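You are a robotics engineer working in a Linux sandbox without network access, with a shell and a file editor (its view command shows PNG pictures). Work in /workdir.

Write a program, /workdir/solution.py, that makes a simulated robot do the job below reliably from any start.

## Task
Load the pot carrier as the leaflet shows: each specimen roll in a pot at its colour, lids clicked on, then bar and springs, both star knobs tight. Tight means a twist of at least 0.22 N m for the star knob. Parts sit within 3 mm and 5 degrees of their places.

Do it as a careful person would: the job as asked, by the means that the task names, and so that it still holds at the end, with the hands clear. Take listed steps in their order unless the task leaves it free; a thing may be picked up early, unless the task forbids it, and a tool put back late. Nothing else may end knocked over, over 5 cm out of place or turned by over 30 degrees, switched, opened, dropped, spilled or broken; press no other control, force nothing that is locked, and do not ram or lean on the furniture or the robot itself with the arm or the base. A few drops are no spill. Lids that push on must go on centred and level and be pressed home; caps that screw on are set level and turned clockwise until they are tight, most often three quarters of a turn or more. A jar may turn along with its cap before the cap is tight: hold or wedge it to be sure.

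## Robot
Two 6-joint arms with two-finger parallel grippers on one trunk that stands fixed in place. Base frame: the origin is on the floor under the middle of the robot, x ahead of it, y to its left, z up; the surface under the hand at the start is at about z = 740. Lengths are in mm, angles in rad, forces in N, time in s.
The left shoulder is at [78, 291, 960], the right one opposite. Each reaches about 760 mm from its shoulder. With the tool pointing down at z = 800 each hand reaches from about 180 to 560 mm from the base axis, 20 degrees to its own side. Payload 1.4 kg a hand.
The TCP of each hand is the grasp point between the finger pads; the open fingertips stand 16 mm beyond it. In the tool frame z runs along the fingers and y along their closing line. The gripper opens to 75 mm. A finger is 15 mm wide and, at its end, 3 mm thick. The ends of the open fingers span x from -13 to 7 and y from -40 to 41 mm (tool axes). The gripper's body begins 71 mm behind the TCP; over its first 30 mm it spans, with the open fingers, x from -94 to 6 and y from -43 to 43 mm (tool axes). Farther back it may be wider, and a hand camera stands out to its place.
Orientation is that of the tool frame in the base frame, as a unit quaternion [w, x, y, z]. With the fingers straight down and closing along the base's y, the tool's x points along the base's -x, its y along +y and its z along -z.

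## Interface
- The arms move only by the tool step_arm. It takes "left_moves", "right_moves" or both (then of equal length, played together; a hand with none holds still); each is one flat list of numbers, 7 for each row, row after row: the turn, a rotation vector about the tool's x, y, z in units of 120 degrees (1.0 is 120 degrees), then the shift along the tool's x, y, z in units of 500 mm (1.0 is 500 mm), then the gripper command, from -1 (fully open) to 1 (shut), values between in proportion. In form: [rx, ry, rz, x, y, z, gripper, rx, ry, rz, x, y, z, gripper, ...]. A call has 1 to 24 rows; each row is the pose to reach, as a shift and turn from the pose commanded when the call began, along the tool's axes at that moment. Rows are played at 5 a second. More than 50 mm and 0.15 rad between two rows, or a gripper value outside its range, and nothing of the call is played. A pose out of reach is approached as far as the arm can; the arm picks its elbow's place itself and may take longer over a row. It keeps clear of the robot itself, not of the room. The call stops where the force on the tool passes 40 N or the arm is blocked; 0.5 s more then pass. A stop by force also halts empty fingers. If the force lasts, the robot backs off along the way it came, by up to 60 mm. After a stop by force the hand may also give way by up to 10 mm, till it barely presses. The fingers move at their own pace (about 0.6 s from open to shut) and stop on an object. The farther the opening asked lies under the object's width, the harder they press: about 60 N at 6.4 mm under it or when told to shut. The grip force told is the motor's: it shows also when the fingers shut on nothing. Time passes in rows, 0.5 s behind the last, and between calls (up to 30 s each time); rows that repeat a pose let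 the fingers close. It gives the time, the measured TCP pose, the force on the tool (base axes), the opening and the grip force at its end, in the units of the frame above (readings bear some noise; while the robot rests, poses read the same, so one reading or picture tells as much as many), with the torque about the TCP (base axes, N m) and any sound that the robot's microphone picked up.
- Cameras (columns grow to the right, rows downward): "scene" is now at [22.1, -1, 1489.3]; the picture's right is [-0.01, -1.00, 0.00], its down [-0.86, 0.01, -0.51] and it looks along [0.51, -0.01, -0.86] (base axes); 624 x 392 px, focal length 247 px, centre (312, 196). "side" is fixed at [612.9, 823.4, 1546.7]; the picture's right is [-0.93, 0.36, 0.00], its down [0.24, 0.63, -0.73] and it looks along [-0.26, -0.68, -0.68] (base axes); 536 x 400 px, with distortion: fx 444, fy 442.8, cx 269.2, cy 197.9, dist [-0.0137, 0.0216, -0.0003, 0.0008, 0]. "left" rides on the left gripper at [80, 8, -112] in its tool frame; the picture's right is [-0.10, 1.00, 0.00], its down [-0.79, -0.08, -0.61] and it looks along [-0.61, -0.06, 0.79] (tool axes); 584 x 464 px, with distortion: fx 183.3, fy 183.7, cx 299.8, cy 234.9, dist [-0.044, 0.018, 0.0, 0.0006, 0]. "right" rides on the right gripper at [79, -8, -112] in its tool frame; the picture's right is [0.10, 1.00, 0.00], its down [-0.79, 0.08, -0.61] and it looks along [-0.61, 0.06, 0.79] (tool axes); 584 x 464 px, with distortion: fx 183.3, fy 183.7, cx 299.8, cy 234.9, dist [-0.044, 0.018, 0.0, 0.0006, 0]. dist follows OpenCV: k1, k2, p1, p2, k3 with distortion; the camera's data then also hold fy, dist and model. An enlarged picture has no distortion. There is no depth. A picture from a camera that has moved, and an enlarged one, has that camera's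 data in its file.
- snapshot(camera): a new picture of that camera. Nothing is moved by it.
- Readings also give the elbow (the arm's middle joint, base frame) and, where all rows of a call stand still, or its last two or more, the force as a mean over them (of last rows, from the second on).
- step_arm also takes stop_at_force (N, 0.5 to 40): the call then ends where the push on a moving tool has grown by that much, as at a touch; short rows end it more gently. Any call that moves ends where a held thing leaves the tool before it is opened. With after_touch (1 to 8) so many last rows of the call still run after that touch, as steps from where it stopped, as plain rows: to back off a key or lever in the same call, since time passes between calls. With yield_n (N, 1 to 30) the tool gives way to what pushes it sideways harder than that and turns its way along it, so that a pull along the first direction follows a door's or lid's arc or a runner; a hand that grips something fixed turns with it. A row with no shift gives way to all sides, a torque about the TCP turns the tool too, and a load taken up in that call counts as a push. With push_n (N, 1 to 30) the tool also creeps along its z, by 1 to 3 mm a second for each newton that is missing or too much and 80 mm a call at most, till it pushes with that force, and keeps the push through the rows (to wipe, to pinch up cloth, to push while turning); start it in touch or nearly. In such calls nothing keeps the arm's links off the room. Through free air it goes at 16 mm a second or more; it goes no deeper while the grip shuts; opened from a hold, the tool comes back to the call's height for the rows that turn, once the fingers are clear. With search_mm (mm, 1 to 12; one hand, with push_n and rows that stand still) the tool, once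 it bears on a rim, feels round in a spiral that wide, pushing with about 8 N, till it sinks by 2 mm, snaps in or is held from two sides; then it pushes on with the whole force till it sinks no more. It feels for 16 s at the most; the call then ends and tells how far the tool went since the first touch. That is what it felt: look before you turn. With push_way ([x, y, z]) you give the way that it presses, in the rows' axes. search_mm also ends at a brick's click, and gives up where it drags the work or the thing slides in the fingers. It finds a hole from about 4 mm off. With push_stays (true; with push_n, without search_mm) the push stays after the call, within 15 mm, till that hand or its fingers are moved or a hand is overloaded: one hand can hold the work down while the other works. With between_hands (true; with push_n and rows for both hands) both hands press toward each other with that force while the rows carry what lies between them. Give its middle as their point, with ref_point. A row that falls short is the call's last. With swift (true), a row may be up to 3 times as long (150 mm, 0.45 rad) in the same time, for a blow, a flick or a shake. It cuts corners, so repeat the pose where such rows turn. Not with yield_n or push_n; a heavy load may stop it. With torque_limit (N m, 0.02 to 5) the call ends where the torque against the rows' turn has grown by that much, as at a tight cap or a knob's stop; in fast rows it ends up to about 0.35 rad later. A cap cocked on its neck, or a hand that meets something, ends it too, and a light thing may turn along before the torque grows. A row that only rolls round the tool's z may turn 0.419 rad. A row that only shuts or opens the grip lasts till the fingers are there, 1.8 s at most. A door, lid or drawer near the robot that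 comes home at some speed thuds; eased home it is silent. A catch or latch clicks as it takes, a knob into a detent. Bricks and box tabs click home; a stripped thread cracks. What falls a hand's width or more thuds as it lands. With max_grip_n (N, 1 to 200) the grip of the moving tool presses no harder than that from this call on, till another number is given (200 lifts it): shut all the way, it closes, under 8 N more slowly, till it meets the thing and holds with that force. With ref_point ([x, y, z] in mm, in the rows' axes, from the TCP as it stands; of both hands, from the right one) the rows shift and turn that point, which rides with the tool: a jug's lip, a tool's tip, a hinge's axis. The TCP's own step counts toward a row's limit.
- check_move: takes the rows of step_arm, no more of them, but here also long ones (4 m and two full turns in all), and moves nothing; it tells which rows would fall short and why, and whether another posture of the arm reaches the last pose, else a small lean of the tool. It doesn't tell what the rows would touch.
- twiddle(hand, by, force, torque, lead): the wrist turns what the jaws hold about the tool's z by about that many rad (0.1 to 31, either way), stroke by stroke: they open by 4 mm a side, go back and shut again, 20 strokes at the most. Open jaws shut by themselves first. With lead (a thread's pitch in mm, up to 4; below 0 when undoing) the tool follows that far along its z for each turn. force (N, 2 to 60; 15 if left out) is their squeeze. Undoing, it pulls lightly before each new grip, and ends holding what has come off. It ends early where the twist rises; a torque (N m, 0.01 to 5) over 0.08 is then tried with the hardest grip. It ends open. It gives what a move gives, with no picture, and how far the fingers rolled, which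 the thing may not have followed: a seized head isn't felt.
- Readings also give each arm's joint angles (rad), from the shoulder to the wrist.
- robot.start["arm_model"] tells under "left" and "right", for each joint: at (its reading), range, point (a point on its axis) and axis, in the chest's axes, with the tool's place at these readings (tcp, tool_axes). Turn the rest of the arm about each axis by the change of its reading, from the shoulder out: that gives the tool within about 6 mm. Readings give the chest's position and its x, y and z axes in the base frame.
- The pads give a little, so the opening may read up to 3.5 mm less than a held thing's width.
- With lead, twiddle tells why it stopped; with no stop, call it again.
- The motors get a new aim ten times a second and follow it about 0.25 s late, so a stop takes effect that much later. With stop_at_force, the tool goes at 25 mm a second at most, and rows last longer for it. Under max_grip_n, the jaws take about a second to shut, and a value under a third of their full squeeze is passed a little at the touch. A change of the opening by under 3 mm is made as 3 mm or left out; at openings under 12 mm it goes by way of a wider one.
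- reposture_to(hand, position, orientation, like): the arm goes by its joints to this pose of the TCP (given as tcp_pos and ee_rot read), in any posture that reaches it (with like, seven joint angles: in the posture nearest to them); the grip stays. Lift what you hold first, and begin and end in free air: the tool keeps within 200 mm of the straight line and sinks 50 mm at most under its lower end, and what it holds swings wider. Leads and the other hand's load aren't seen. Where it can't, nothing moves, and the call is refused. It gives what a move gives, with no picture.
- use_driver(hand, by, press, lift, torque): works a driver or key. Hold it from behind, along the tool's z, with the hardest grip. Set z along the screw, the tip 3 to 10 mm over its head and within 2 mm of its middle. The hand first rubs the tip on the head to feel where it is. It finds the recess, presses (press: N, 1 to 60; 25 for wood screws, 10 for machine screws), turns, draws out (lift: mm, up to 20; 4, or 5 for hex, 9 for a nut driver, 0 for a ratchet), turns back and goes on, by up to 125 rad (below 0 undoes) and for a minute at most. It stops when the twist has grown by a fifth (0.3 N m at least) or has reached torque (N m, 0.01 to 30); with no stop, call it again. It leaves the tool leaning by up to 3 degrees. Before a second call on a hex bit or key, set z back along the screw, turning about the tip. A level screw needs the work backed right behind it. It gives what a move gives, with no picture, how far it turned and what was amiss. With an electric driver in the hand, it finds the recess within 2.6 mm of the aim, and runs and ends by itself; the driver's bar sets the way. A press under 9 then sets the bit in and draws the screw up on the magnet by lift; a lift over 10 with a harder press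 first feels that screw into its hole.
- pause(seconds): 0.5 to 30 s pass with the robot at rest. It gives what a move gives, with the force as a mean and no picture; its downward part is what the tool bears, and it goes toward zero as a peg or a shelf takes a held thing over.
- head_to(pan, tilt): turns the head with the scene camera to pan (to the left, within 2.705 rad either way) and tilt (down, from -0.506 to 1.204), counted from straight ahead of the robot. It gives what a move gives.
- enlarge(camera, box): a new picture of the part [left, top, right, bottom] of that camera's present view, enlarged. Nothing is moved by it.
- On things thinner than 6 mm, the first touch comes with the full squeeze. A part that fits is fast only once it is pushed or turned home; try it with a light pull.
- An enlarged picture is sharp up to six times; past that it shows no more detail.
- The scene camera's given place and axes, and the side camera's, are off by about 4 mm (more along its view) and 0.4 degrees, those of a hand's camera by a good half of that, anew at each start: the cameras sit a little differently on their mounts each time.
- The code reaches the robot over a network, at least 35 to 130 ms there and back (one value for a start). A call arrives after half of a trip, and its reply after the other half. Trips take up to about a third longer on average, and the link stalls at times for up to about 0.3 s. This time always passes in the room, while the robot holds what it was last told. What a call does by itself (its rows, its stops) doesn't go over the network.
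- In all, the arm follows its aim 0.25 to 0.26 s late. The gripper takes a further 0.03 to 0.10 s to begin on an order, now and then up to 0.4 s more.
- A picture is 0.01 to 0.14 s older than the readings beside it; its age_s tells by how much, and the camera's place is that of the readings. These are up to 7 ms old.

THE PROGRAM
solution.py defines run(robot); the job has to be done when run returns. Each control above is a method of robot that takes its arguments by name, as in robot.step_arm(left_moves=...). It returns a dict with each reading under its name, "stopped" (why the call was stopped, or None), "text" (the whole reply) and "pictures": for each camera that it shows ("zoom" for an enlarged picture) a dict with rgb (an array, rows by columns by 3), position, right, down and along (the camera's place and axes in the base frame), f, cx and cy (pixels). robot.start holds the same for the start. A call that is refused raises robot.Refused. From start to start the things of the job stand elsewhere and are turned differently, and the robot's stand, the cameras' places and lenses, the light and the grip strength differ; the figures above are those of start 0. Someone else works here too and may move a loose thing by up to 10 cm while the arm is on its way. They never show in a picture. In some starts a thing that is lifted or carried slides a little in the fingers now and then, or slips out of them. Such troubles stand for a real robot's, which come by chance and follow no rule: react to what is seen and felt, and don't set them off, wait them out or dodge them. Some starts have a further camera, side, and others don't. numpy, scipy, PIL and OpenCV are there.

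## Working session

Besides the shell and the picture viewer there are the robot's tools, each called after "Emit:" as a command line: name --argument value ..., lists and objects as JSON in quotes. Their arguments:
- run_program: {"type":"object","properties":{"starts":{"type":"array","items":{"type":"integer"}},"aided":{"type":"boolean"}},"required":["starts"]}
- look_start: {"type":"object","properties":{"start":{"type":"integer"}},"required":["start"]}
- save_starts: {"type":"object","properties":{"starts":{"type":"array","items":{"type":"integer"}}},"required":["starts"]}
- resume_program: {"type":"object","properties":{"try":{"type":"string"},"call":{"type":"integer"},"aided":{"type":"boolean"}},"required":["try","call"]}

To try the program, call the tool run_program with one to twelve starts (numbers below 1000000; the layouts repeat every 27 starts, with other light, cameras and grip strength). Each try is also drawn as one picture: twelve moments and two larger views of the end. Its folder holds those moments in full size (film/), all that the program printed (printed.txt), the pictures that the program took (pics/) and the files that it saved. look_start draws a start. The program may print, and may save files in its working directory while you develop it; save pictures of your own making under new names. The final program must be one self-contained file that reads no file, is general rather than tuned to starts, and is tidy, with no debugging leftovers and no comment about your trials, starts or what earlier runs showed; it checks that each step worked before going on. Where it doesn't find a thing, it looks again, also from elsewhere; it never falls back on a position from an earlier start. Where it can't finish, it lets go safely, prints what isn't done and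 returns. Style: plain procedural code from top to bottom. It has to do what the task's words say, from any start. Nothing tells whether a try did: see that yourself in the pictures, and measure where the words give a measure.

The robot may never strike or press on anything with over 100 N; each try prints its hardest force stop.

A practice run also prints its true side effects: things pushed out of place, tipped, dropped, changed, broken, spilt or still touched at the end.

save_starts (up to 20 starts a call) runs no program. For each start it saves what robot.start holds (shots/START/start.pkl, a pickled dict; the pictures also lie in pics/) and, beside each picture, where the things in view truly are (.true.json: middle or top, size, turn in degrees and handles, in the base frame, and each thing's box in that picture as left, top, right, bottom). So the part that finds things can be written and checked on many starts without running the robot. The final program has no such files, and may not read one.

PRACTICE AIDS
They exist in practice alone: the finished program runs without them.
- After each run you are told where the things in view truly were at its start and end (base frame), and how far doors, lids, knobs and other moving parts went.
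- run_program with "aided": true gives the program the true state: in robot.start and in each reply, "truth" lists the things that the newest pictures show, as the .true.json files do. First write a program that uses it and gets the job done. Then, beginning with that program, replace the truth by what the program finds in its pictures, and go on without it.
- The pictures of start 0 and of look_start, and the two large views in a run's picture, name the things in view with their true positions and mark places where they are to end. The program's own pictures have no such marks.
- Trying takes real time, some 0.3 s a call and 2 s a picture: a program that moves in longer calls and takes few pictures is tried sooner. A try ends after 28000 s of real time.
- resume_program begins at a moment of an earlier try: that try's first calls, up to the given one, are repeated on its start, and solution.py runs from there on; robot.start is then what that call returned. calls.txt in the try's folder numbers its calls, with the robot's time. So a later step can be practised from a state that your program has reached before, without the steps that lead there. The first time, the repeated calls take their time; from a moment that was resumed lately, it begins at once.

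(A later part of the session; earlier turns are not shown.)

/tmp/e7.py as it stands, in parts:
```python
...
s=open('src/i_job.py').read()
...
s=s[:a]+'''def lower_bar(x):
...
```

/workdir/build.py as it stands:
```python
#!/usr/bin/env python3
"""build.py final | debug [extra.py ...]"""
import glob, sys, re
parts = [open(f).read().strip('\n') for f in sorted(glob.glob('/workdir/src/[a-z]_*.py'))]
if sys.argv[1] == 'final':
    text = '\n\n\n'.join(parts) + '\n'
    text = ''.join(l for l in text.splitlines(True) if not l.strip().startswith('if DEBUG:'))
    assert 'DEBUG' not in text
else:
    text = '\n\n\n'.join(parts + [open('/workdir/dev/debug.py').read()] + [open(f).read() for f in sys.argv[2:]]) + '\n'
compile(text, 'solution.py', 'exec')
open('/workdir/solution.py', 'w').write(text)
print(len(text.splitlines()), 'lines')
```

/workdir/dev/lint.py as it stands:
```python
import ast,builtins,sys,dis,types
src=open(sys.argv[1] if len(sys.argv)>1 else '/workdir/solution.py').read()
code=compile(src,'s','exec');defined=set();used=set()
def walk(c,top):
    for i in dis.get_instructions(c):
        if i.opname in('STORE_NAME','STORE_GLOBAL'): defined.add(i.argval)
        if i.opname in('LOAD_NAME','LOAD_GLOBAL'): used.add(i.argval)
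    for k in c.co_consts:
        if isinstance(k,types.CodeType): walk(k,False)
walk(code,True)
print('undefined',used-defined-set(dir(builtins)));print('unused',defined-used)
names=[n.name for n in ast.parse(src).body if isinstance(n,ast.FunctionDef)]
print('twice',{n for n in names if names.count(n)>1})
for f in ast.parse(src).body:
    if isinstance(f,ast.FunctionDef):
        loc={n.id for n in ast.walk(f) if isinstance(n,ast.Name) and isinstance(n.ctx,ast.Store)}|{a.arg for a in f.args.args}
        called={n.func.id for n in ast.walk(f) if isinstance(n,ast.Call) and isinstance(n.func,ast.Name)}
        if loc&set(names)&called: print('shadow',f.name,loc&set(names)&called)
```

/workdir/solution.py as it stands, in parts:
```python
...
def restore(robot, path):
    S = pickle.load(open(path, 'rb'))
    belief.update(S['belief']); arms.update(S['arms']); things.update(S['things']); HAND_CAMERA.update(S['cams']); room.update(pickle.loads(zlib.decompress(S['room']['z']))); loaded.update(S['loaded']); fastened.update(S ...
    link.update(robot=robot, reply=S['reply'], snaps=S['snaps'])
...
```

Emit:
run_program --starts '[258,260,261,262,263,264,265,267]'

```text
start 258: the program ran to its end; ended at 2002 s after 1352 calls; force stops 0; side effects: none; picture: runs/039_start258/film.png
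truly, at the start (base frame, mm): small test pot middle [300.0, 381.0, 780.0], turned -134.0 degrees; red specimen roll middle [260.0, 303.0, 772.0], turned -47.0 degrees; small test pot middle [413.0, 288.0, 780.0], turned -37.0 degrees; yellow specimen roll middle [403.0, 411.0, 772.0], turned 98.0 degrees; small test pot middle [521.0, 466.0, 780.0], turned 129.0 degrees; green specimen roll middle [318.0, 299.0, 772.0], turned 83.0 degrees; small test pot middle [522.0, 212.0, 780.0], turned -52.0 degrees; blue specimen roll middle [266.0, 502.0, 772.0], turned 118.0 degrees; clamp bar middle [338.0, 30.0, 747.0], turned -96.0 degrees; clamp spring middle [208.0, -165.0, 750.0], turned -72.0 degrees; clamp spring middle [312.0, -389.0, 750.0], turned 120.0 degrees; test pot lid middle [424.0, -172.0, 748.0], turned -25.0 degrees; test pot lid middle [411.0, -305.0, 748.0], turned 37.0 degrees; test pot lid middle [549.0, -142.0, 748.0], turned -105.0 degrees; test pot lid middle [516.0, -294.0, 748.0], turned -94.0 degrees; star knob middle [257.0, -256.0, 752.0], turned 79.0 degrees
truly, at the end (base frame, mm): small test pot middle [449.0, -58.0, 792.0], turned 99.0 degrees; red specimen roll middle [451.0, 160.0, 788.0], turned -49.0 degrees; small test pot middle [450.0, 13.0, 792.0], turned -108.0 degrees; yellow specimen roll middle [454.0, 86.0, 788.0], turned 52.0 degrees; small test pot middle [450.0, 85.0, 792.0], turned 51.0 degrees; green specimen roll middle [449.0, 13.0, 788.0], turned 46.0 degrees; small test pot middle [450.0, 157.0, 792.0], turned -115.0 degrees; blue specimen roll middle [449.0, -58.0, 788.0], turned 7.0 degrees; clamp bar middle [449.0, 51.0, 846.0], turned -90.0 degrees; clamp spring middle [450.0, -115.0, 863.0], turned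 32.0 degrees; clamp spring middle [450.0, 216.0, 863.0], turned 157.0 degrees; test pot lid middle [449.0, -58.0, 831.0], turned 102.0 degrees; test pot lid middle [450.0, 85.0, 831.0], turned 81.0 degrees; test pot lid middle [450.0, 13.0, 831.0], turned -78.0 degrees; test pot lid middle [450.0, 157.0, 831.0], turned -45.0 degrees; star knob middle [450.0, -115.0, 886.0], turned 41.0 degrees
Mishap: the spring 1 is not where it was
The carrier is loaded.

start 260: the program ran to its end; ended at 2113 s after 1351 calls; force stops 0; side effects: none; picture: runs/039_start260/film.png
truly, at the start (base frame, mm): small test pot middle [436.0, 200.0, 780.0], turned -46.0 degrees; red specimen roll middle [346.0, 110.0, 772.0], turned -14.0 degrees; small test pot middle [540.0, 142.0, 780.0], turned 152.0 degrees; yellow specimen roll middle [465.0, 274.0, 772.0], turned -116.0 degrees; small test pot middle [592.0, 253.0, 780.0], turned 167.0 degrees; green specimen roll middle [445.0, 130.0, 772.0], turned 158.0 degrees; small test pot middle [637.0, 29.0, 780.0], turned -169.0 degrees; blue specimen roll middle [358.0, 165.0, 772.0], turned 111.0 degrees; clamp bar middle [442.0, -109.0, 747.0], turned -102.0 degrees; clamp spring middle [351.0, -213.0, 750.0], turned 141.0 degrees; clamp spring middle [382.0, -454.0, 750.0], turned -120.0 degrees; test pot lid middle [527.0, -352.0, 748.0], turned -93.0 degrees; test pot lid middle [470.0, -471.0, 748.0], turned 166.0 degrees; test pot lid middle [657.0, -369.0, 748.0], turned 54.0 degrees; test pot lid middle [585.0, -463.0, 748.0], turned -4.0 degrees; star knob middle [443.0, -349.0, 752.0], turned -66.0 degrees
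truly, at the end (base frame, mm): small test pot middle [549.0, -208.0, 792.0], turned -148.0 degrees; red specimen roll middle [552.0, 5.0, 788.0], turned -35.0 degrees; small test pot middle [549.0, -136.0, 792.0], turned 128.0 degrees; yellow specimen roll middle [549.0, -63.0, 788.0], turned -149.0 degrees; small test pot middle [550.0, -64.0, 792.0], turned 129.0 degrees; green specimen roll middle [549.0, -137.0, 788.0], turned 128.0 degrees; small test pot middle [550.0, 8.0, 792.0], turned -171.0 degrees; blue specimen roll middle [548.0, -208.0, 788.0], turned 46.0 degrees; clamp bar middle [550.0, -99.0, 846.0], turned -90.0 degrees; clamp spring middle [550.0, -266.0, 863.0], turned 128.0 degrees; clamp spring middle [550.0, 66.0, 863.0], turned -35.0 degrees; test pot lid middle [550.0, 8.0, 831.0], turned -48.0 degrees; test pot lid middle [550.0, -64.0, 831.0], turned -133.0 degrees; test pot lid middle [549.0, -208.0, 831.0], turned 23.0 degrees; test pot lid middle [549.0, -136.0, 831.0], turned 56.0 degrees; star knob middle [550.0, 65.0, 886.0], turned -50.0 degrees
Mishap: the pot 2 is not where it was
The carrier is loaded.

start 261: the program ran to its end; ended at 2411 s after 1640 calls; force stops 0; side effects: none; picture: runs/039_start261/film.png
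truly, at the start (base frame, mm): small test pot middle [537.0, 302.0, 780.0], turned -1.0 degrees; red specimen roll middle [387.0, 113.0, 772.0], turned -61.0 degrees; small test pot middle [537.0, 138.0, 780.0], turned -97.0 degrees; yellow specimen roll middle [438.0, 226.0, 772.0], turned 24.0 degrees; small test pot middle [813.0, 235.0, 780.0], turned -98.0 degrees; green specimen roll middle [469.0, 136.0, 772.0], turned 2.0 degrees; small test pot middle [655.0, 189.0, 780.0], turned -50.0 degrees; blue specimen roll middle [402.0, 308.0, 772.0], turned 130.0 degrees; clamp bar middle [484.0, -130.0, 747.0], turned -96.0 degrees; clamp spring middle [428.0, -349.0, 750.0], turned 175.0 degrees; clamp spring middle [389.0, -562.0, 750.0], turned -164.0 degrees; test pot lid middle [577.0, -344.0, 748.0], turned -115.0 degrees; test pot lid middle [558.0, -458.0, 748.0], turned -80.0 degrees; test pot lid middle [777.0, -383.0, 748.0], turned 52.0 degrees; test pot lid middle [667.0, -437.0, 748.0], turned -52.0 degrees; star knob middle [458.0, -414.0, 752.0], turned -76.0 degrees
truly, at the end (base frame, mm): small test pot middle [600.0, -208.0, 792.0], turned -124.0 degrees; red specimen roll middle [596.0, 8.0, 788.0], turned -55.0 degrees; small test pot middle [599.0, -136.0, 792.0], turned -165.0 degrees; yellow specimen roll middle [600.0, -65.0, 788.0], turned -7.0 degrees; small test pot middle [600.0, 8.0, 792.0], turned -162.0 degrees; green specimen roll middle [598.0, -137.0, 788.0], turned -28.0 degrees; small test pot middle [600.0, -64.0, 792.0], turned -79.0 degrees; blue specimen roll middle [599.0, -209.0, 788.0], turned 50.0 degrees; clamp bar middle [600.0, -100.0, 846.0], turned -90.0 degrees; clamp spring middle [601.0, 66.0, 863.0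], turned -134.0 degrees; clamp spring middle [601.0, -264.0, 863.0], turned -122.0 degrees; test pot lid middle [600.0, -64.0, 831.0], turned -111.0 degrees; test pot lid middle [600.0, 8.0, 831.0], turned -32.0 degrees; test pot lid middle [600.0, -208.0, 831.0], turned 23.0 degrees; test pot lid middle [599.0, -136.0, 831.0], turned -4.0 degrees; star knob middle [600.0, 65.0, 886.0], turned -40.0 degrees
The carrier is loaded.

start 262: the program ran to its end; ended at 2157 s after 1460 calls; force stops 0; side effects: none; picture: runs/039_start262/film.png
truly, at the start (base frame, mm): small test pot middle [539.0, 262.0, 780.0], turned -116.0 degrees; red specimen roll middle [358.0, 176.0, 772.0], turned -30.0 degrees; small test pot middle [430.0, 193.0, 780.0], turned -84.0 degrees; yellow specimen roll middle [382.0, 332.0, 772.0], turned -90.0 degrees; small test pot middle [608.0, 342.0, 780.0], turned 162.0 degrees; green specimen roll middle [348.0, 54.0, 772.0], turned -80.0 degrees; small test pot middle [625.0, 185.0, 780.0], turned 69.0 degrees; blue specimen roll middle [506.0, 179.0, 772.0], turned -120.0 degrees; clamp bar middle [447.0, -55.0, 747.0], turned 97.0 degrees; clamp spring middle [403.0, -270.0, 750.0], turned -124.0 degrees; clamp spring middle [432.0, -362.0, 750.0], turned -104.0 degrees; test pot lid middle [537.0, -264.0, 748.0], turned -122.0 degrees; test pot lid middle [655.0, -494.0, 748.0], turned -76.0 degrees; test pot lid middle [622.0, -213.0, 748.0], turned -102.0 degrees; test pot lid middle [757.0, -344.0, 748.0], turned -84.0 degrees; star knob middle [373.0, -346.0, 752.0], turned -113.0 degrees
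truly, at the end (base frame, mm): small test pot middle [550.0, -86.0, 792.0], turned -149.0 degrees; red specimen roll middle [549.0, 58.0, 788.0], turned -3.0 degrees; small test pot middle [549.0, -158.0, 792.0], turned 179.0 degrees; yellow specimen roll middle [547.0, -14.0, 788.0], turned -129.0 degrees; small test pot middle [550.0, -14.0, 792.0], turned 113.0 degrees; green specimen roll middle [549.0, -88.0, 788.0], turned -107.0 degrees; small test pot middle [550.0, 58.0, 792.0], turned 6.0 degrees; blue specimen roll middle [550.0, -159.0, 788.0], turned -164.0 degrees; clamp bar middle [549.0, -50.0, 846.0], turned 90.0 degrees; clamp spring middle [550.0, 115.0, 863.0], turned -124.0 degrees; clamp spring middle [550.0, -215.0, 863.0], turned -85.0 degrees; test pot lid middle [550.0, -14.0, 831.0], turned -161.0 degrees; test pot lid middle [550.0, 58.0, 831.0], turned -21.0 degrees; test pot lid middle [549.0, -158.0, 831.0], turned -53.0 degrees; test pot lid middle [550.0, -86.0, 831.0], turned -38.0 degrees; star knob middle [550.0, 115.0, 886.0], turned -39.0 degrees
The carrier is loaded.

start 263: the program ran to its end; ended at 2244 s after 1491 calls; force stops 0; side effects: none; picture: runs/039_start263/film.png
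truly, at the start (base frame, mm): small test pot middle [489.0, 482.0, 780.0], turned 21.0 degrees; red specimen roll middle [405.0, 226.0, 772.0], turned 179.0 degrees; small test pot middle [515.0, 301.0, 780.0], turned 124.0 degrees; yellow specimen roll middle [391.0, 537.0, 772.0], turned -142.0 degrees; small test pot middle [636.0, 395.0, 780.0], turned -33.0 degrees; green specimen roll middle [344.0, 111.0, 772.0], turned -63.0 degrees; small test pot middle [676.0, 306.0, 780.0], turned 40.0 degrees; blue specimen roll middle [363.0, 424.0, 772.0], turned -47.0 degrees; clamp bar middle [428.0, -1.0, 747.0], turned -98.0 degrees; clamp spring middle [387.0, -225.0, 750.0], turned -84.0 degrees; clamp spring middle [391.0, -339.0, 750.0], turned 92.0 degrees; test pot lid middle [637.0, -86.0, 748.0], turned -67.0 degrees; test pot lid middle [515.0, -364.0, 748.0], turned -171.0 degrees; test pot lid middle [534.0, -179.0, 748.0], turned -98.0 degrees; test pot lid middle [636.0, -212.0, 748.0], turned 92.0 degrees; star knob middle [437.0, -281.0, 752.0], turned -91.0 degrees
truly, at the end (base frame, mm): small test pot middle [549.0, -58.0, 792.0], turned -37.0 degrees; red specimen roll middle [549.0, 158.0, 788.0], turned -173.0 degrees; small test pot middle [550.0, 158.0, 792.0], turned 62.0 degrees; yellow specimen roll middle [549.0, 87.0, 788.0], turned 164.0 degrees; small test pot middle [550.0, 14.0, 792.0], turned -84.0 degrees; green specimen roll middle [549.0, 13.0, 788.0], turned -60.0 degrees; small test pot middle [549.0, 86.0, 792.0], turned 13.0 degrees; clamp bar middle [551.0, 50.0, 846.0], turned -90.0 degrees; clamp spring middle [550.0, -115.0, 863.0], turned -76.0 degrees; clamp spring middle [550.0, 216.0, 863.0], turned 177.0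 degrees; test pot lid middle [549.0, -58.0, 831.0], turned -6.0 degrees; test pot lid middle [550.0, 14.0, 831.0], turned -47.0 degrees; test pot lid middle [549.0, 86.0, 831.0], turned -122.0 degrees; test pot lid middle [550.0, 158.0, 831.0], turned 114.0 degrees; star knob middle [550.0, 215.0, 886.0], turned -29.0 degrees; star knob middle [550.0, -115.0, 886.0], turned 44.0 degrees
Mishap: the left arm was stopped on its way (stopped in row 6 (left hand): the held thing left the tool; the commanded pose is now the measured one)
The carrier is loaded.

start 264: the program ran to its end; ended at 1956 s after 1299 calls; force stops 0; side effects: none; picture: runs/039_start264/film.png
truly, at the start (base frame, mm): small test pot middle [463.0, 465.0, 780.0], turned 131.0 degrees; red specimen roll middle [352.0, 364.0, 772.0], turned 60.0 degrees; small test pot middle [467.0, 375.0, 780.0], turned -16.0 degrees; yellow specimen roll middle [360.0, 459.0, 772.0], turned -9.0 degrees; small test pot middle [702.0, 440.0, 780.0], turned -84.0 degrees; green specimen roll middle [383.0, 299.0, 772.0], turned -120.0 degrees; small test pot middle [589.0, 230.0, 780.0], turned -132.0 degrees; blue specimen roll middle [275.0, 438.0, 772.0], turned 106.0 degrees; clamp bar middle [333.0, 25.0, 747.0], turned -99.0 degrees; clamp spring middle [359.0, -223.0, 750.0], turned -95.0 degrees; clamp spring middle [283.0, -360.0, 750.0], turned 96.0 degrees; test pot lid middle [507.0, -260.0, 748.0], turned -3.0 degrees; test pot lid middle [531.0, -350.0, 748.0], turned 100.0 degrees; test pot lid middle [622.0, -152.0, 748.0], turned 8.0 degrees; test pot lid middle [652.0, -231.0, 748.0], turned -90.0 degrees; star knob middle [332.0, -271.0, 752.0], turned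 -162.0 degrees
truly, at the end (base frame, mm): small test pot middle [500.0, -58.0, 792.0], turned 58.0 degrees; red specimen roll middle [500.0, 159.0, 788.0], turned 6.0 degrees; small test pot middle [500.0, 14.0, 792.0], turned -83.0 degrees; yellow specimen roll middle [501.0, 86.0, 788.0], turned -63.0 degrees; small test pot middle [500.0, 158.0, 792.0], turned -29.0 degrees; green specimen roll middle [504.0, 16.0, 788.0], turned -152.0 degrees; small test pot middle [500.0, 86.0, 792.0], turned -174.0 degrees; blue specimen roll middle [499.0, -58.0, 788.0], turned -3.0 degrees; clamp bar middle [499.0, 50.0, 846.0], turned -90.0 degrees; clamp spring middle [500.0, 214.0, 863.0], turned -21.0 degrees; clamp spring middle [500.0, -114.0, 863.0], turned -178.0 degrees; test pot lid middle [500.0, 158.0, 831.0], turned 62.0 degrees; test pot lid middle [500.0, 86.0, 831.0], turned 147.0 degrees; test pot lid middle [500.0, 14.0, 831.0], turned 41.0 degrees; test pot lid middle [500.0, -58.0, 831.0], turned -26.0 degrees; star knob middle [500.0, 215.0, 886.0], turned -87.0 degrees
The carrier is loaded.

start 265: the program ran to its end; ended at 1950 s after 1345 calls; force stops 0; side effects: none; picture: runs/039_start265/film.png
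truly, at the start (base frame, mm): small test pot middle [430.0, 302.0, 780.0], turned -154.0 degrees; red specimen roll middle [229.0, 79.0, 772.0], turned -107.0 degrees; small test pot middle [453.0, 169.0, 780.0], turned -60.0 degrees; yellow specimen roll middle [273.0, 368.0, 772.0], turned 171.0 degrees; small test pot middle [509.0, 321.0, 780.0], turned 54.0 degrees; green specimen roll middle [263.0, 199.0, 772.0], turned 137.0 degrees; small test pot middle [604.0, 155.0, 780.0], turned 157.0 degrees; blue specimen roll middle [331.0, 272.0, 772.0], turned -159.0 degrees; clamp bar middle [352.0, -41.0, 747.0], turned -97.0 degrees; clamp spring middle [318.0, -281.0, 750.0], turned -151.0 degrees; clamp spring middle [254.0, -379.0, 750.0], turned 127.0 degrees; test pot lid middle [550.0, -144.0, 748.0], turned 61.0 degrees; test pot lid middle [379.0, -365.0, 748.0], turned 147.0 degrees; test pot lid middle [514.0, -264.0, 748.0], turned -42.0 degrees; test pot lid middle [484.0, -405.0, 748.0], turned 14.0 degrees; star knob middle [235.0, -296.0, 752.0], turned 70.0 degrees
truly, at the end (base frame, mm): small test pot middle [450.0, -86.0, 792.0], turned 150.0 degrees; red specimen roll middle [448.0, 57.0, 788.0], turned 155.0 degrees; small test pot middle [449.0, 58.0, 792.0], turned -168.0 degrees; yellow specimen roll middle [446.0, -12.0, 788.0], turned 68.0 degrees; small test pot middle [449.0, -158.0, 792.0], turned 2.0 degrees; green specimen roll middle [449.0, -88.0, 788.0], turned 73.0 degrees; small test pot middle [449.0, -14.0, 792.0], turned 115.0 degrees; blue specimen roll middle [448.0, -156.0, 788.0], turned -167.0 degrees; clamp bar middle [449.0, -50.0, 846.0], turned -90.0 degrees; clamp spring middle [451.0, 115.0, 863.0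], turned -170.0 degrees; clamp spring middle [449.0, -214.0, 863.0], turned 82.0 degrees; test pot lid middle [449.0, -158.0, 831.0], turned 63.0 degrees; test pot lid middle [449.0, -14.0, 831.0], turned -140.0 degrees; test pot lid middle [450.0, -86.0, 831.0], turned 0.0 degrees; test pot lid middle [449.0, 58.0, 831.0], turned 79.0 degrees; star knob middle [450.0, -215.0, 886.0], turned 178.0 degrees
The carrier is loaded.

start 267: the program ran to its end; ended at 1958 s after 1360 calls; force stops 0; side effects: none; picture: runs/039_start267/film.png
truly, at the start (base frame, mm): small test pot middle [388.0, 320.0, 780.0], turned -169.0 degrees; red specimen roll middle [291.0, 235.0, 772.0], turned -135.0 degrees; small test pot middle [543.0, 172.0, 780.0], turned -83.0 degrees; yellow specimen roll middle [411.0, 387.0, 772.0], turned -43.0 degrees; small test pot middle [440.0, 230.0, 780.0], turned 72.0 degrees; green specimen roll middle [352.0, 138.0, 772.0], turned -41.0 degrees; small test pot middle [583.0, 262.0, 780.0], turned 171.0 degrees; blue specimen roll middle [357.0, 220.0, 772.0], turned 176.0 degrees; clamp bar middle [336.0, -84.0, 747.0], turned -84.0 degrees; clamp spring middle [267.0, -257.0, 750.0], turned 87.0 degrees; clamp spring middle [302.0, -450.0, 750.0], turned -129.0 degrees; test pot lid middle [428.0, -262.0, 748.0], turned -71.0 degrees; test pot lid middle [440.0, -464.0, 748.0], turned 62.0 degrees; test pot lid middle [664.0, -304.0, 748.0], turned -144.0 degrees; test pot lid middle [554.0, -474.0, 748.0], turned -154.0 degrees; star knob middle [460.0, -387.0, 752.0], turned -73.0 degrees
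truly, at the end (base frame, mm): small test pot middle [500.0, -86.0, 792.0], turned 141.0 degrees; red specimen roll middle [500.0, 57.0, 788.0], turned -136.0 degrees; small test pot middle [500.0, 58.0, 792.0], turned -150.0 degrees; yellow specimen roll middle [500.0, -16.0, 788.0], turned -93.0 degrees; small test pot middle [500.0, -158.0, 792.0], turned 36.0 degrees; green specimen roll middle [497.0, -88.0, 788.0], turned -72.0 degrees; small test pot middle [500.0, -14.0, 792.0], turned 122.0 degrees; blue specimen roll middle [500.0, -159.0, 788.0], turned 115.0 degrees; clamp bar middle [500.0, -49.0, 846.0], turned -90.0 degrees; clamp spring middle [500.0, 114.0, 863.0], turned 169.0 degrees; clamp spring middle [501.0, -214.0, 863.0], turned -61.0 degrees; test pot lid middle [500.0, -14.0, 831.0], turned -49.0 degrees; test pot lid middle [500.0, -158.0, 831.0], turned 104.0 degrees; test pot lid middle [500.0, -86.0, 831.0], turned -112.0 degrees; test pot lid middle [500.0, 58.0, 831.0], turned -84.0 degrees; star knob middle [500.0, -215.0, 886.0], turned -30.0 degrees
The carrier is loaded.
```

```bash
cd /workdir && grep -n "def resume" -A28 dev/debug.py; grep -n "def checkpoint" -A14 dev/debug.py; grep -n "STOP_AFTER\|RESUME" dev/debug.py dev/x_*.py | head; grep -n "455\.[0-9]" runs/038_start258/calls.txt | cut -c1-120; ls dev/x_*
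```

```text
58:def resume(robot): pass
59-def show_clutter(heights):
60-    im = cv2.applyColorMap(np.nan_to_num(heights).astype(np.uint8), cv2.COLORMAP_JET); im[heights == 0] = 255; im[np.isnan(heights)] = 150
61-    for n in things:
62-        for so in things[n]['solids']: cv2.polylines(im, [cv2.convexHull(((apply(where(n), corners_of(so))[:, :2] - BENCH[0, 0]) / CELL)[:, ::-1].astype(np.int32))], True, (0, 0, 0))
63-    cv2.imwrite('c%03d.png' % COUNT['pic'], im[::-1, ::-1])
30:def checkpoint(tag):
32-    pickle.dump(dict(loaded=loaded, fastened=fastened, belief=belief, arms=arms, things=things, cams=HAND_CAMERA, room={'z': zlib.compress(pickle.dumps(room), 1)}, snaps=link['snaps'], failed=failed_holds, count=COUNT, reply={k: v for k, v in link['reply'].items() if k != 'pictures'}), open(f'cp_{tag}.pkl', 'wb'))
33-def restore(robot, path):
34-    S = pickle.load(open(path, 'rb'))
35-    belief.update(S['belief']); arms.update(S['arms']); things.update(S['things']); HAND_CAMERA.update(S['cams']); room.update(pickle.loads(zlib.decompress(S['room']['z']))); loaded.update(S['loaded']); fastened.update(S['fastened'])
36-    link.update(robot=robot, reply=S['reply'], snaps=S['snaps'])
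37-def exerted(hand):
38-    """Force and torque that the pads exert, told from how far the joints are held off their aims."""
39-    arm = arms[hand]
40-    aim = solve_joints(hand, arm["aim"])
41-    torques = STIFFNESS * ((arm["q"] if aim is None else aim) - arm["q"] - arm["sag"] - LAG * arm["way"])
42-    weights = 1 / (STIFFNESS * LAG)
43-    return np.linalg.lstsq(np.vstack([levers(hand, arm["q"]) * weights[:, None], np.diag([0.1, 0.1, 0.1, 8, 8, 0.5])]),
44-                           np.r_[torques * weights, np.zeros(6)])[0]
dev/debug.py:56:STOP_AFTER = None
241:241 455.2 s step_arm
242:242 455.3 s snapshot
243:243 455.5 s enlarge
dev/x_bar.py
```

```bash
cd /workdir && cat dev/x_bar.py | head -20; ls /tmp/x_*.py dev/*.py 2>/dev/null | tr '\n' ' '; sed -n 238,250p runs/038_start258/calls.txt; sed -n 1,29p dev/debug.py | cut -c1-200; sed -n 45,58p dev/debug.py | cut -c1-200
```

```text
KEEP = False
def connect(robot): pass
def resume(robot):
    restore(robot, '/workdir/runs/RUN/cp_load_lid108.pkl')
    rng = np.random.default_rng(2)
    hand, flip, lean, cant = things['bar']['plan'] = plan_bar()
    print(hand, flip, np.degrees([lean, cant]))
    threaded = lambda: over_posts(THREADED, cant, flip)
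    pick(hand, "bar", lambda: bar_grip(flip, lean))
    insert(hand, "bar", threaded, 10)
    for n in range(10):
      try:
        a = rng.uniform(0, 2 * np.pi); off = pose(turn(2, (-1) ** n * 0.008), [1.5 * np.cos(a), 1.5 * np.sin(a), 0])
        slide(hand, carrying(hand, "bar", over_posts(POST_TOP - 11, cant, flip) @ off), 3, free=False)
        if cant < 0.09: slide(hand, carrying(hand, "bar", over_posts(BAR_SEAT + 1, cant / 2, flip) @ off), 3, free=False)
        h = height_over("bar", over_posts(BAR_SEAT, 0, flip))
        let_go(hand, "bar", "carrier", over_posts(BAR_SEAT, 0, 0), BAR_PLAY)
        res = []
        if h > 7:
            loaded['bar', 0] = 'bar'
dev/ba2.py dev/barr.py dev/cand.py dev/cars.py dev/clut.py dev/debug.py dev/det.py dev/det2.py dev/ed.py dev/exp1.py dev/exp2.py dev/exp3.py dev/exp4.py dev/exp5.py dev/exp6.py dev/exp7.py dev/exp8.py dev/exp9.py dev/exp_base.py dev/feat.py dev/fing.py dev/fitk.py dev/fitk2.py dev/fitk3.py dev/fitk4.py dev/fitk5.py dev/fv.py dev/geo0.py dev/geo1.py dev/geo2.py dev/gview.py dev/gview2.py dev/hub.py dev/jfit.py dev/jfit2.py dev/jfit3.py dev/jfit4.py dev/jt.py dev/k0.py dev/kin.py dev/knoblog.py dev/lay2.py dev/lib.py dev/lidstat.py dev/lint.py dev/lying.py dev/mont.py dev/plan2.py dev/plantest.py dev/plantest2.py dev/poses.py dev/pv.py dev/runstat.py dev/rv.py dev/selfc.py dev/selfc2.py dev/selfc3.py dev/sfm.py dev/t1.py dev/t10.py dev/t11.py dev/t12.py dev/t13.py dev/t14.py dev/t15.py dev/t16.py dev/t17.py dev/t2.py dev/t20.py dev/t21.py dev/t22.py dev/t23.py dev/t24.py dev/t25.py dev/t26.py dev/t27.py dev/t28.py dev/t29.py dev/t3.py dev/t30.py dev/t31.py dev/t4.py dev/t5.py dev/t6.py dev/t7.py dev/t8.py dev/t9.py dev/v1.py dev/v2.py dev/v3.py dev/v4.py dev/x_bar.py 238 450.7 s step_arm
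239 451.7 s step_arm
240 453.0 s step_arm
241 455.2 s step_arm
242 455.3 s snapshot
243 455.5 s enlarge
244 462.3 s step_arm
245 467.6 s step_arm
246 473.0 s step_arm
247 473.8 s step_arm
248 473.8 s snapshot
249 473.9 s enlarge
250 474.0 s enlarge
import sys, zlib, pickle, time, copy, traceback
np.set_printoptions(precision=2, suppress=True, linewidth=200)
DEBUG = True
LOGF = open('log.txt', 'w', buffering=1)
JOINTF = open('joints.txt', 'w', buffering=1)
COUNT = {'call': 0, 'pic': 0}
def log(*a): print(*a, file=LOGF)
def trace(hand, n, options, reply):
    COUNT['call'] += 1
    a = arms[hand]; qa = solve_joints(hand, a['aim'])
    if qa is not None: print(COUNT['call'] + COUNT['pic'], reply['time_s'], SIDE[hand], n, a['load'], *np.round(np.degrees(np.r_[qa, a['read'], a['goal'], a['sag']]), 3), *np.round(a['way'], 2), sys._
    extra = [l for l in reply['text'].split('\n') if not l.startswith(('time_s', 'left_', 'right_', 'chest', 'head', 'left joints', 'right joints', 'stops so far', 'stopped in'))]
    if extra or options or reply['stopped']:
        log('   call', COUNT['call'] + COUNT['pic'], 't', reply['time_s'], hand, n, options, 'F', reply[hand + '_wrist_force'], 'M', reply[hand + '_moment'], 'w', reply[hand + '_gripper_width'], reply
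def record(view):
    COUNT['pic'] += 1
    view['number'] = COUNT['pic']
    state = dict(belief=belief, arms=arms, things={n: {k: v for k, v in t.items()} for n, t in things.items()}, cams=HAND_CAMERA,
                 view={k: v for k, v in view.items() if k not in ('rgb', 'channels')}, jpg=cv2.imencode('.png', np.clip(view['rgb'] * 128, 0, 255).astype(np.uint8))[1])
    state['belief'] = {**belief, 'cov': belief['cov'].astype(np.float32)}
    if KEEP: pickle.dump(state, open('v%03d.pkl' % COUNT['pic'], 'wb'))
def show(view, text=''):
    im = np.clip(view['rgb'] * 150, 0, 255).astype(np.uint8)
    for l in view.get('lines', []):
        for p, g in zip(l['pixels'], l['good']): cv2.circle(im, tuple(int(x) for x in p * 8), 7, (0, 255, 0) if g else (255, 0, 255), -1, cv2.LINE_AA, 3)
    cv2.putText(im, f"{view['number']} {text}", (4, 16), 0, .55, (255, 255, 0), 2)
    cv2.imwrite('f%03d.jpg' % view['number'], im[..., ::-1], [cv2.IMWRITE_JPEG_QUALITY, 88])
KEEP = True
VERBOSE = False

def overtighten(hand, tool_at, last, x):
    if not OVERTIGHTEN or x < 0: return
    T = where(hand); yaw = np.arctan2(-T[0, 1], T[1, 1]) - 0.05
    for k in range(30):
        yaw -= 0.05
        reply = follow(hand, [tool_at(yaw)], free=False, push=1.5)
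        log('   over', k, reply[hand + '_moment'], exerted(hand), reply['stopped'])
        if reply['stopped'] or reply[hand + '_moment'][2] > 1.0: break
OVERTIGHTEN = False

STOP_AFTER = None
def sabotage(hand, name): pass
def resume(robot): pass
```

```bash
cd /workdir && cat > dev/x_room.py <<'EOF'
def connect(robot): pass
def resume(robot):
    restore(robot, '/workdir/runs/038_start258/cp_load_pot-36.pkl')
STOP_AFTER = 'load_roll-108'
EOF
./build.py debug dev/x_room.py; ls -la solution.py
```

```text
2552 lines
-rw-r--r-- 1 agent agent 133304 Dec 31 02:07 solution.py
```

Emit:
resume_program --try "038_start258" --call 243

```text
start 258: the program ran to its end; ended at 762 s after 204 calls; force stops 0; side effects: none; picture: runs/040_start258/film.png
truly, at the start (base frame, mm): small test pot middle [300.0, 381.0, 780.0], turned -134.0 degrees; red specimen roll middle [260.0, 303.0, 772.0], turned -47.0 degrees; small test pot middle [413.0, 288.0, 780.0], turned -37.0 degrees; yellow specimen roll middle [403.0, 411.0, 772.0], turned 98.0 degrees; small test pot middle [521.0, 466.0, 780.0], turned 129.0 degrees; green specimen roll middle [318.0, 299.0, 772.0], turned 83.0 degrees; small test pot middle [522.0, 212.0, 780.0], turned -52.0 degrees; blue specimen roll middle [266.0, 502.0, 772.0], turned 118.0 degrees; clamp bar middle [338.0, 30.0, 747.0], turned -96.0 degrees; clamp spring middle [208.0, -165.0, 750.0], turned -72.0 degrees; clamp spring middle [312.0, -389.0, 750.0], turned 120.0 degrees; test pot lid middle [424.0, -172.0, 748.0], turned -25.0 degrees; test pot lid middle [411.0, -305.0, 748.0], turned 37.0 degrees; test pot lid middle [549.0, -142.0, 748.0], turned -105.0 degrees; test pot lid middle [516.0,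 -294.0, 748.0], turned -94.0 degrees; star knob middle [257.0, -256.0, 752.0], turned 79.0 degrees
truly, at the end (base frame, mm): small test pot middle [450.0, 157.0, 792.0], turned -50.0 degrees; red specimen roll middle [449.0, 158.0, 788.0], turned -4.0 degrees; small test pot middle [449.0, -58.0, 792.0], turned -120.0 degrees; yellow specimen roll middle [403.0, 411.0, 772.0], turned 98.0 degrees; small test pot middle [450.0, 13.0, 792.0], turned 49.0 degrees; green specimen roll middle [481.0, 352.0, 772.0], turned 133.0 degrees; small test pot middle [450.0, 85.0, 792.0], turned -94.0 degrees; blue specimen roll middle [266.0, 502.0, 772.0], turned 118.0 degrees; clamp bar middle [338.0, 30.0, 747.0], turned -96.0 degrees; clamp spring middle [208.0, -165.0, 750.0], turned -72.0 degrees; clamp spring middle [312.0, -389.0, 750.0], turned 120.0 degrees; test pot lid middle [424.0, -172.0, 748.0], turned -25.0 degrees; test pot lid middle [411.0, -305.0, 748.0], turned 37.0 degrees; test pot lid middle [549.0, -142.0, 748.0], turned -105.0 degrees; test pot lid middle [516.0, -294.0, 748.0], turned -94.0 degrees; star knob middle [257.0, -256.0, 752.0], turned 79.0 degrees
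Not done: roll 2 of 4 is not loaded; roll 3 of 4 is not loaded
```

```bash
cd /workdir && grep "make room\|fetch\|MISHAP\|placed" runs/040_start258/log.txt | cut -c1-170; ./build.py final && python3 dev/lint.py | tail -4; sed -n 1,40p solution.py; grep -n -i "debug\|start [0-9]\|trial\|todo" solution.py | head
```

```text
fetch pot 3 [267.73 351.93 763.  ] 90 inf None None False
make room pot 3 red roll 1.45 [389.63 320.47 740.  ]
fetch pot 3 [267.75 351.56 763.  ] 90 inf None None False
make room pot 3 green roll 1.25 [479.72 350.28 740.  ]
fetch pot 3 [267.78 351.59 763.  ] 90 8.94 left [ -4. -10.] (array([298.05, 250.74, 763.  ]), array([0.04, 1.  , 0.  ]))
fetch pot 3 [301.63 289.3  763.  ] 90 4.06 left [ 99. -35.] (array([509.95, 440.2 , 740.  ]), array([0., 0., 1.]))
fetch pot 3 [514.28 441.68 780.  ] 0 0.22 left [ 0. 10.] False
placed pot 3 True [-0.22 -0.24  0.  ] [0. 0. 0.] 701.3
fetch red roll [389.21 322.57 771.5 ] 0 0.59 left [ 0. 10.] False
placed red roll red 0.31 761.4
2433 lines
undefined set()
unused {'run'}
twice set()
import itertools

import cv2
import numpy as np
from scipy.sparse import csr_matrix
from scipy.sparse.csgraph import dijkstra
from scipy.spatial import KDTree
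from scipy.spatial.transform import Rotation

cv2.setNumThreads(1)


def require(condition, trouble):
    """Break off the present step unless a condition holds."""
    if not condition:
        raise RuntimeError(trouble)


# ----------------------------------------------------------------------------
# Frames and arm kinematics (mm, rad)
# ----------------------------------------------------------------------------

SIDE = {"left": 1, "right": -1}
TABLE = 740.0
UP = np.array([0.0, 0.0, 1.0])
POINT_DOWN = np.diag([-1.0, 1.0, -1.0])
LINKS = np.array([[20, 0, 0], [0, 0, 264], [245, 0, 60], [0, 0, -74.07], [0, 0, 0], [-44, 0, -166.23]])
JOINT_AXES = (2, 1, 1, 1, 0, 2)
STRAIGHT = -np.arctan2(LINKS[2, 0], LINKS[2, 2])  # elbow angle of the stretched arm
LEAST_BEND = 0.42  # with the elbow straighter than this, readings of pose and force are at times far off
JOINT_LOW = np.array([-2.5, -1.536, STRAIGHT + 0.08, -3.107, -1.536, -2.059])
JOINT_HIGH = np.array([2.5, 2.059, 1.483, -0.035, 1.536, 2.059])


def turn(axis, angle):
    c, s = np.cos(angle), np.sin(angle)
    if axis == 0:
        return np.array([[1, 0, 0], [0, c, -s], [0, s, c]])
    if axis == 1:
        return np.array([[c, 0, s], [0, 1, 0], [-s, 0, c]])
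```

```bash
cd /workdir && cat build.py | head -30; head -5 src/a_geometry.py; python3 - <<'EOF'
p='/workdir/src/a_geometry.py';s=open(p).read()
doc='''"""Load the pot carrier: pots, specimen rolls, lids, clamp bar, springs and star knobs.

Outline models of the parts are fitted to the cameras' pictures, in one estimate with the errors of the
arms and cameras. Each part is taken, lined up over its place by sight, lowered by feel and then checked.
After a mishap the hands are freed, the bench is surveyed anew and the step is tried again.
"""
'''
if not s.startswith('"""'): open(p,'w').write(doc+s)
EOF
./build.py final; python3 dev/lint.py | tail -4; head -12 solution.py; cp solution.py final_cand5.py
```

```text
#!/usr/bin/env python3
"""build.py final | debug [extra.py ...]"""
import glob, sys, re
parts = [open(f).read().strip('\n') for f in sorted(glob.glob('/workdir/src/[a-z]_*.py'))]
if sys.argv[1] == 'final':
    text = '\n\n\n'.join(parts) + '\n'
    text = ''.join(l for l in text.splitlines(True) if not l.strip().startswith('if DEBUG:'))
    assert 'DEBUG' not in text
else:
    text = '\n\n\n'.join(parts + [open('/workdir/dev/debug.py').read()] + [open(f).read() for f in sys.argv[2:]]) + '\n'
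compile(text, 'solution.py', 'exec')
open('/workdir/solution.py', 'w').write(text)
print(len(text.splitlines()), 'lines')
import itertools

import cv2
import numpy as np
from scipy.sparse import csr_matrix
2439 lines
undefined set()
unused {'__doc__', 'run'}
twice set()
"""Load the pot carrier: pots, specimen rolls, lids, clamp bar, springs and star knobs.

Outline models of the parts are fitted to the cameras' pictures, in one estimate with the errors of the
arms and cameras. Each part is taken, lined up over its place by sight, lowered by feel and then checked.
After a mishap the hands are freed, the bench is surveyed anew and the step is tried again.
"""
import itertools

import cv2
import numpy as np
from scipy.sparse import csr_matrix
from scipy.sparse.csgraph import dijkstra
```

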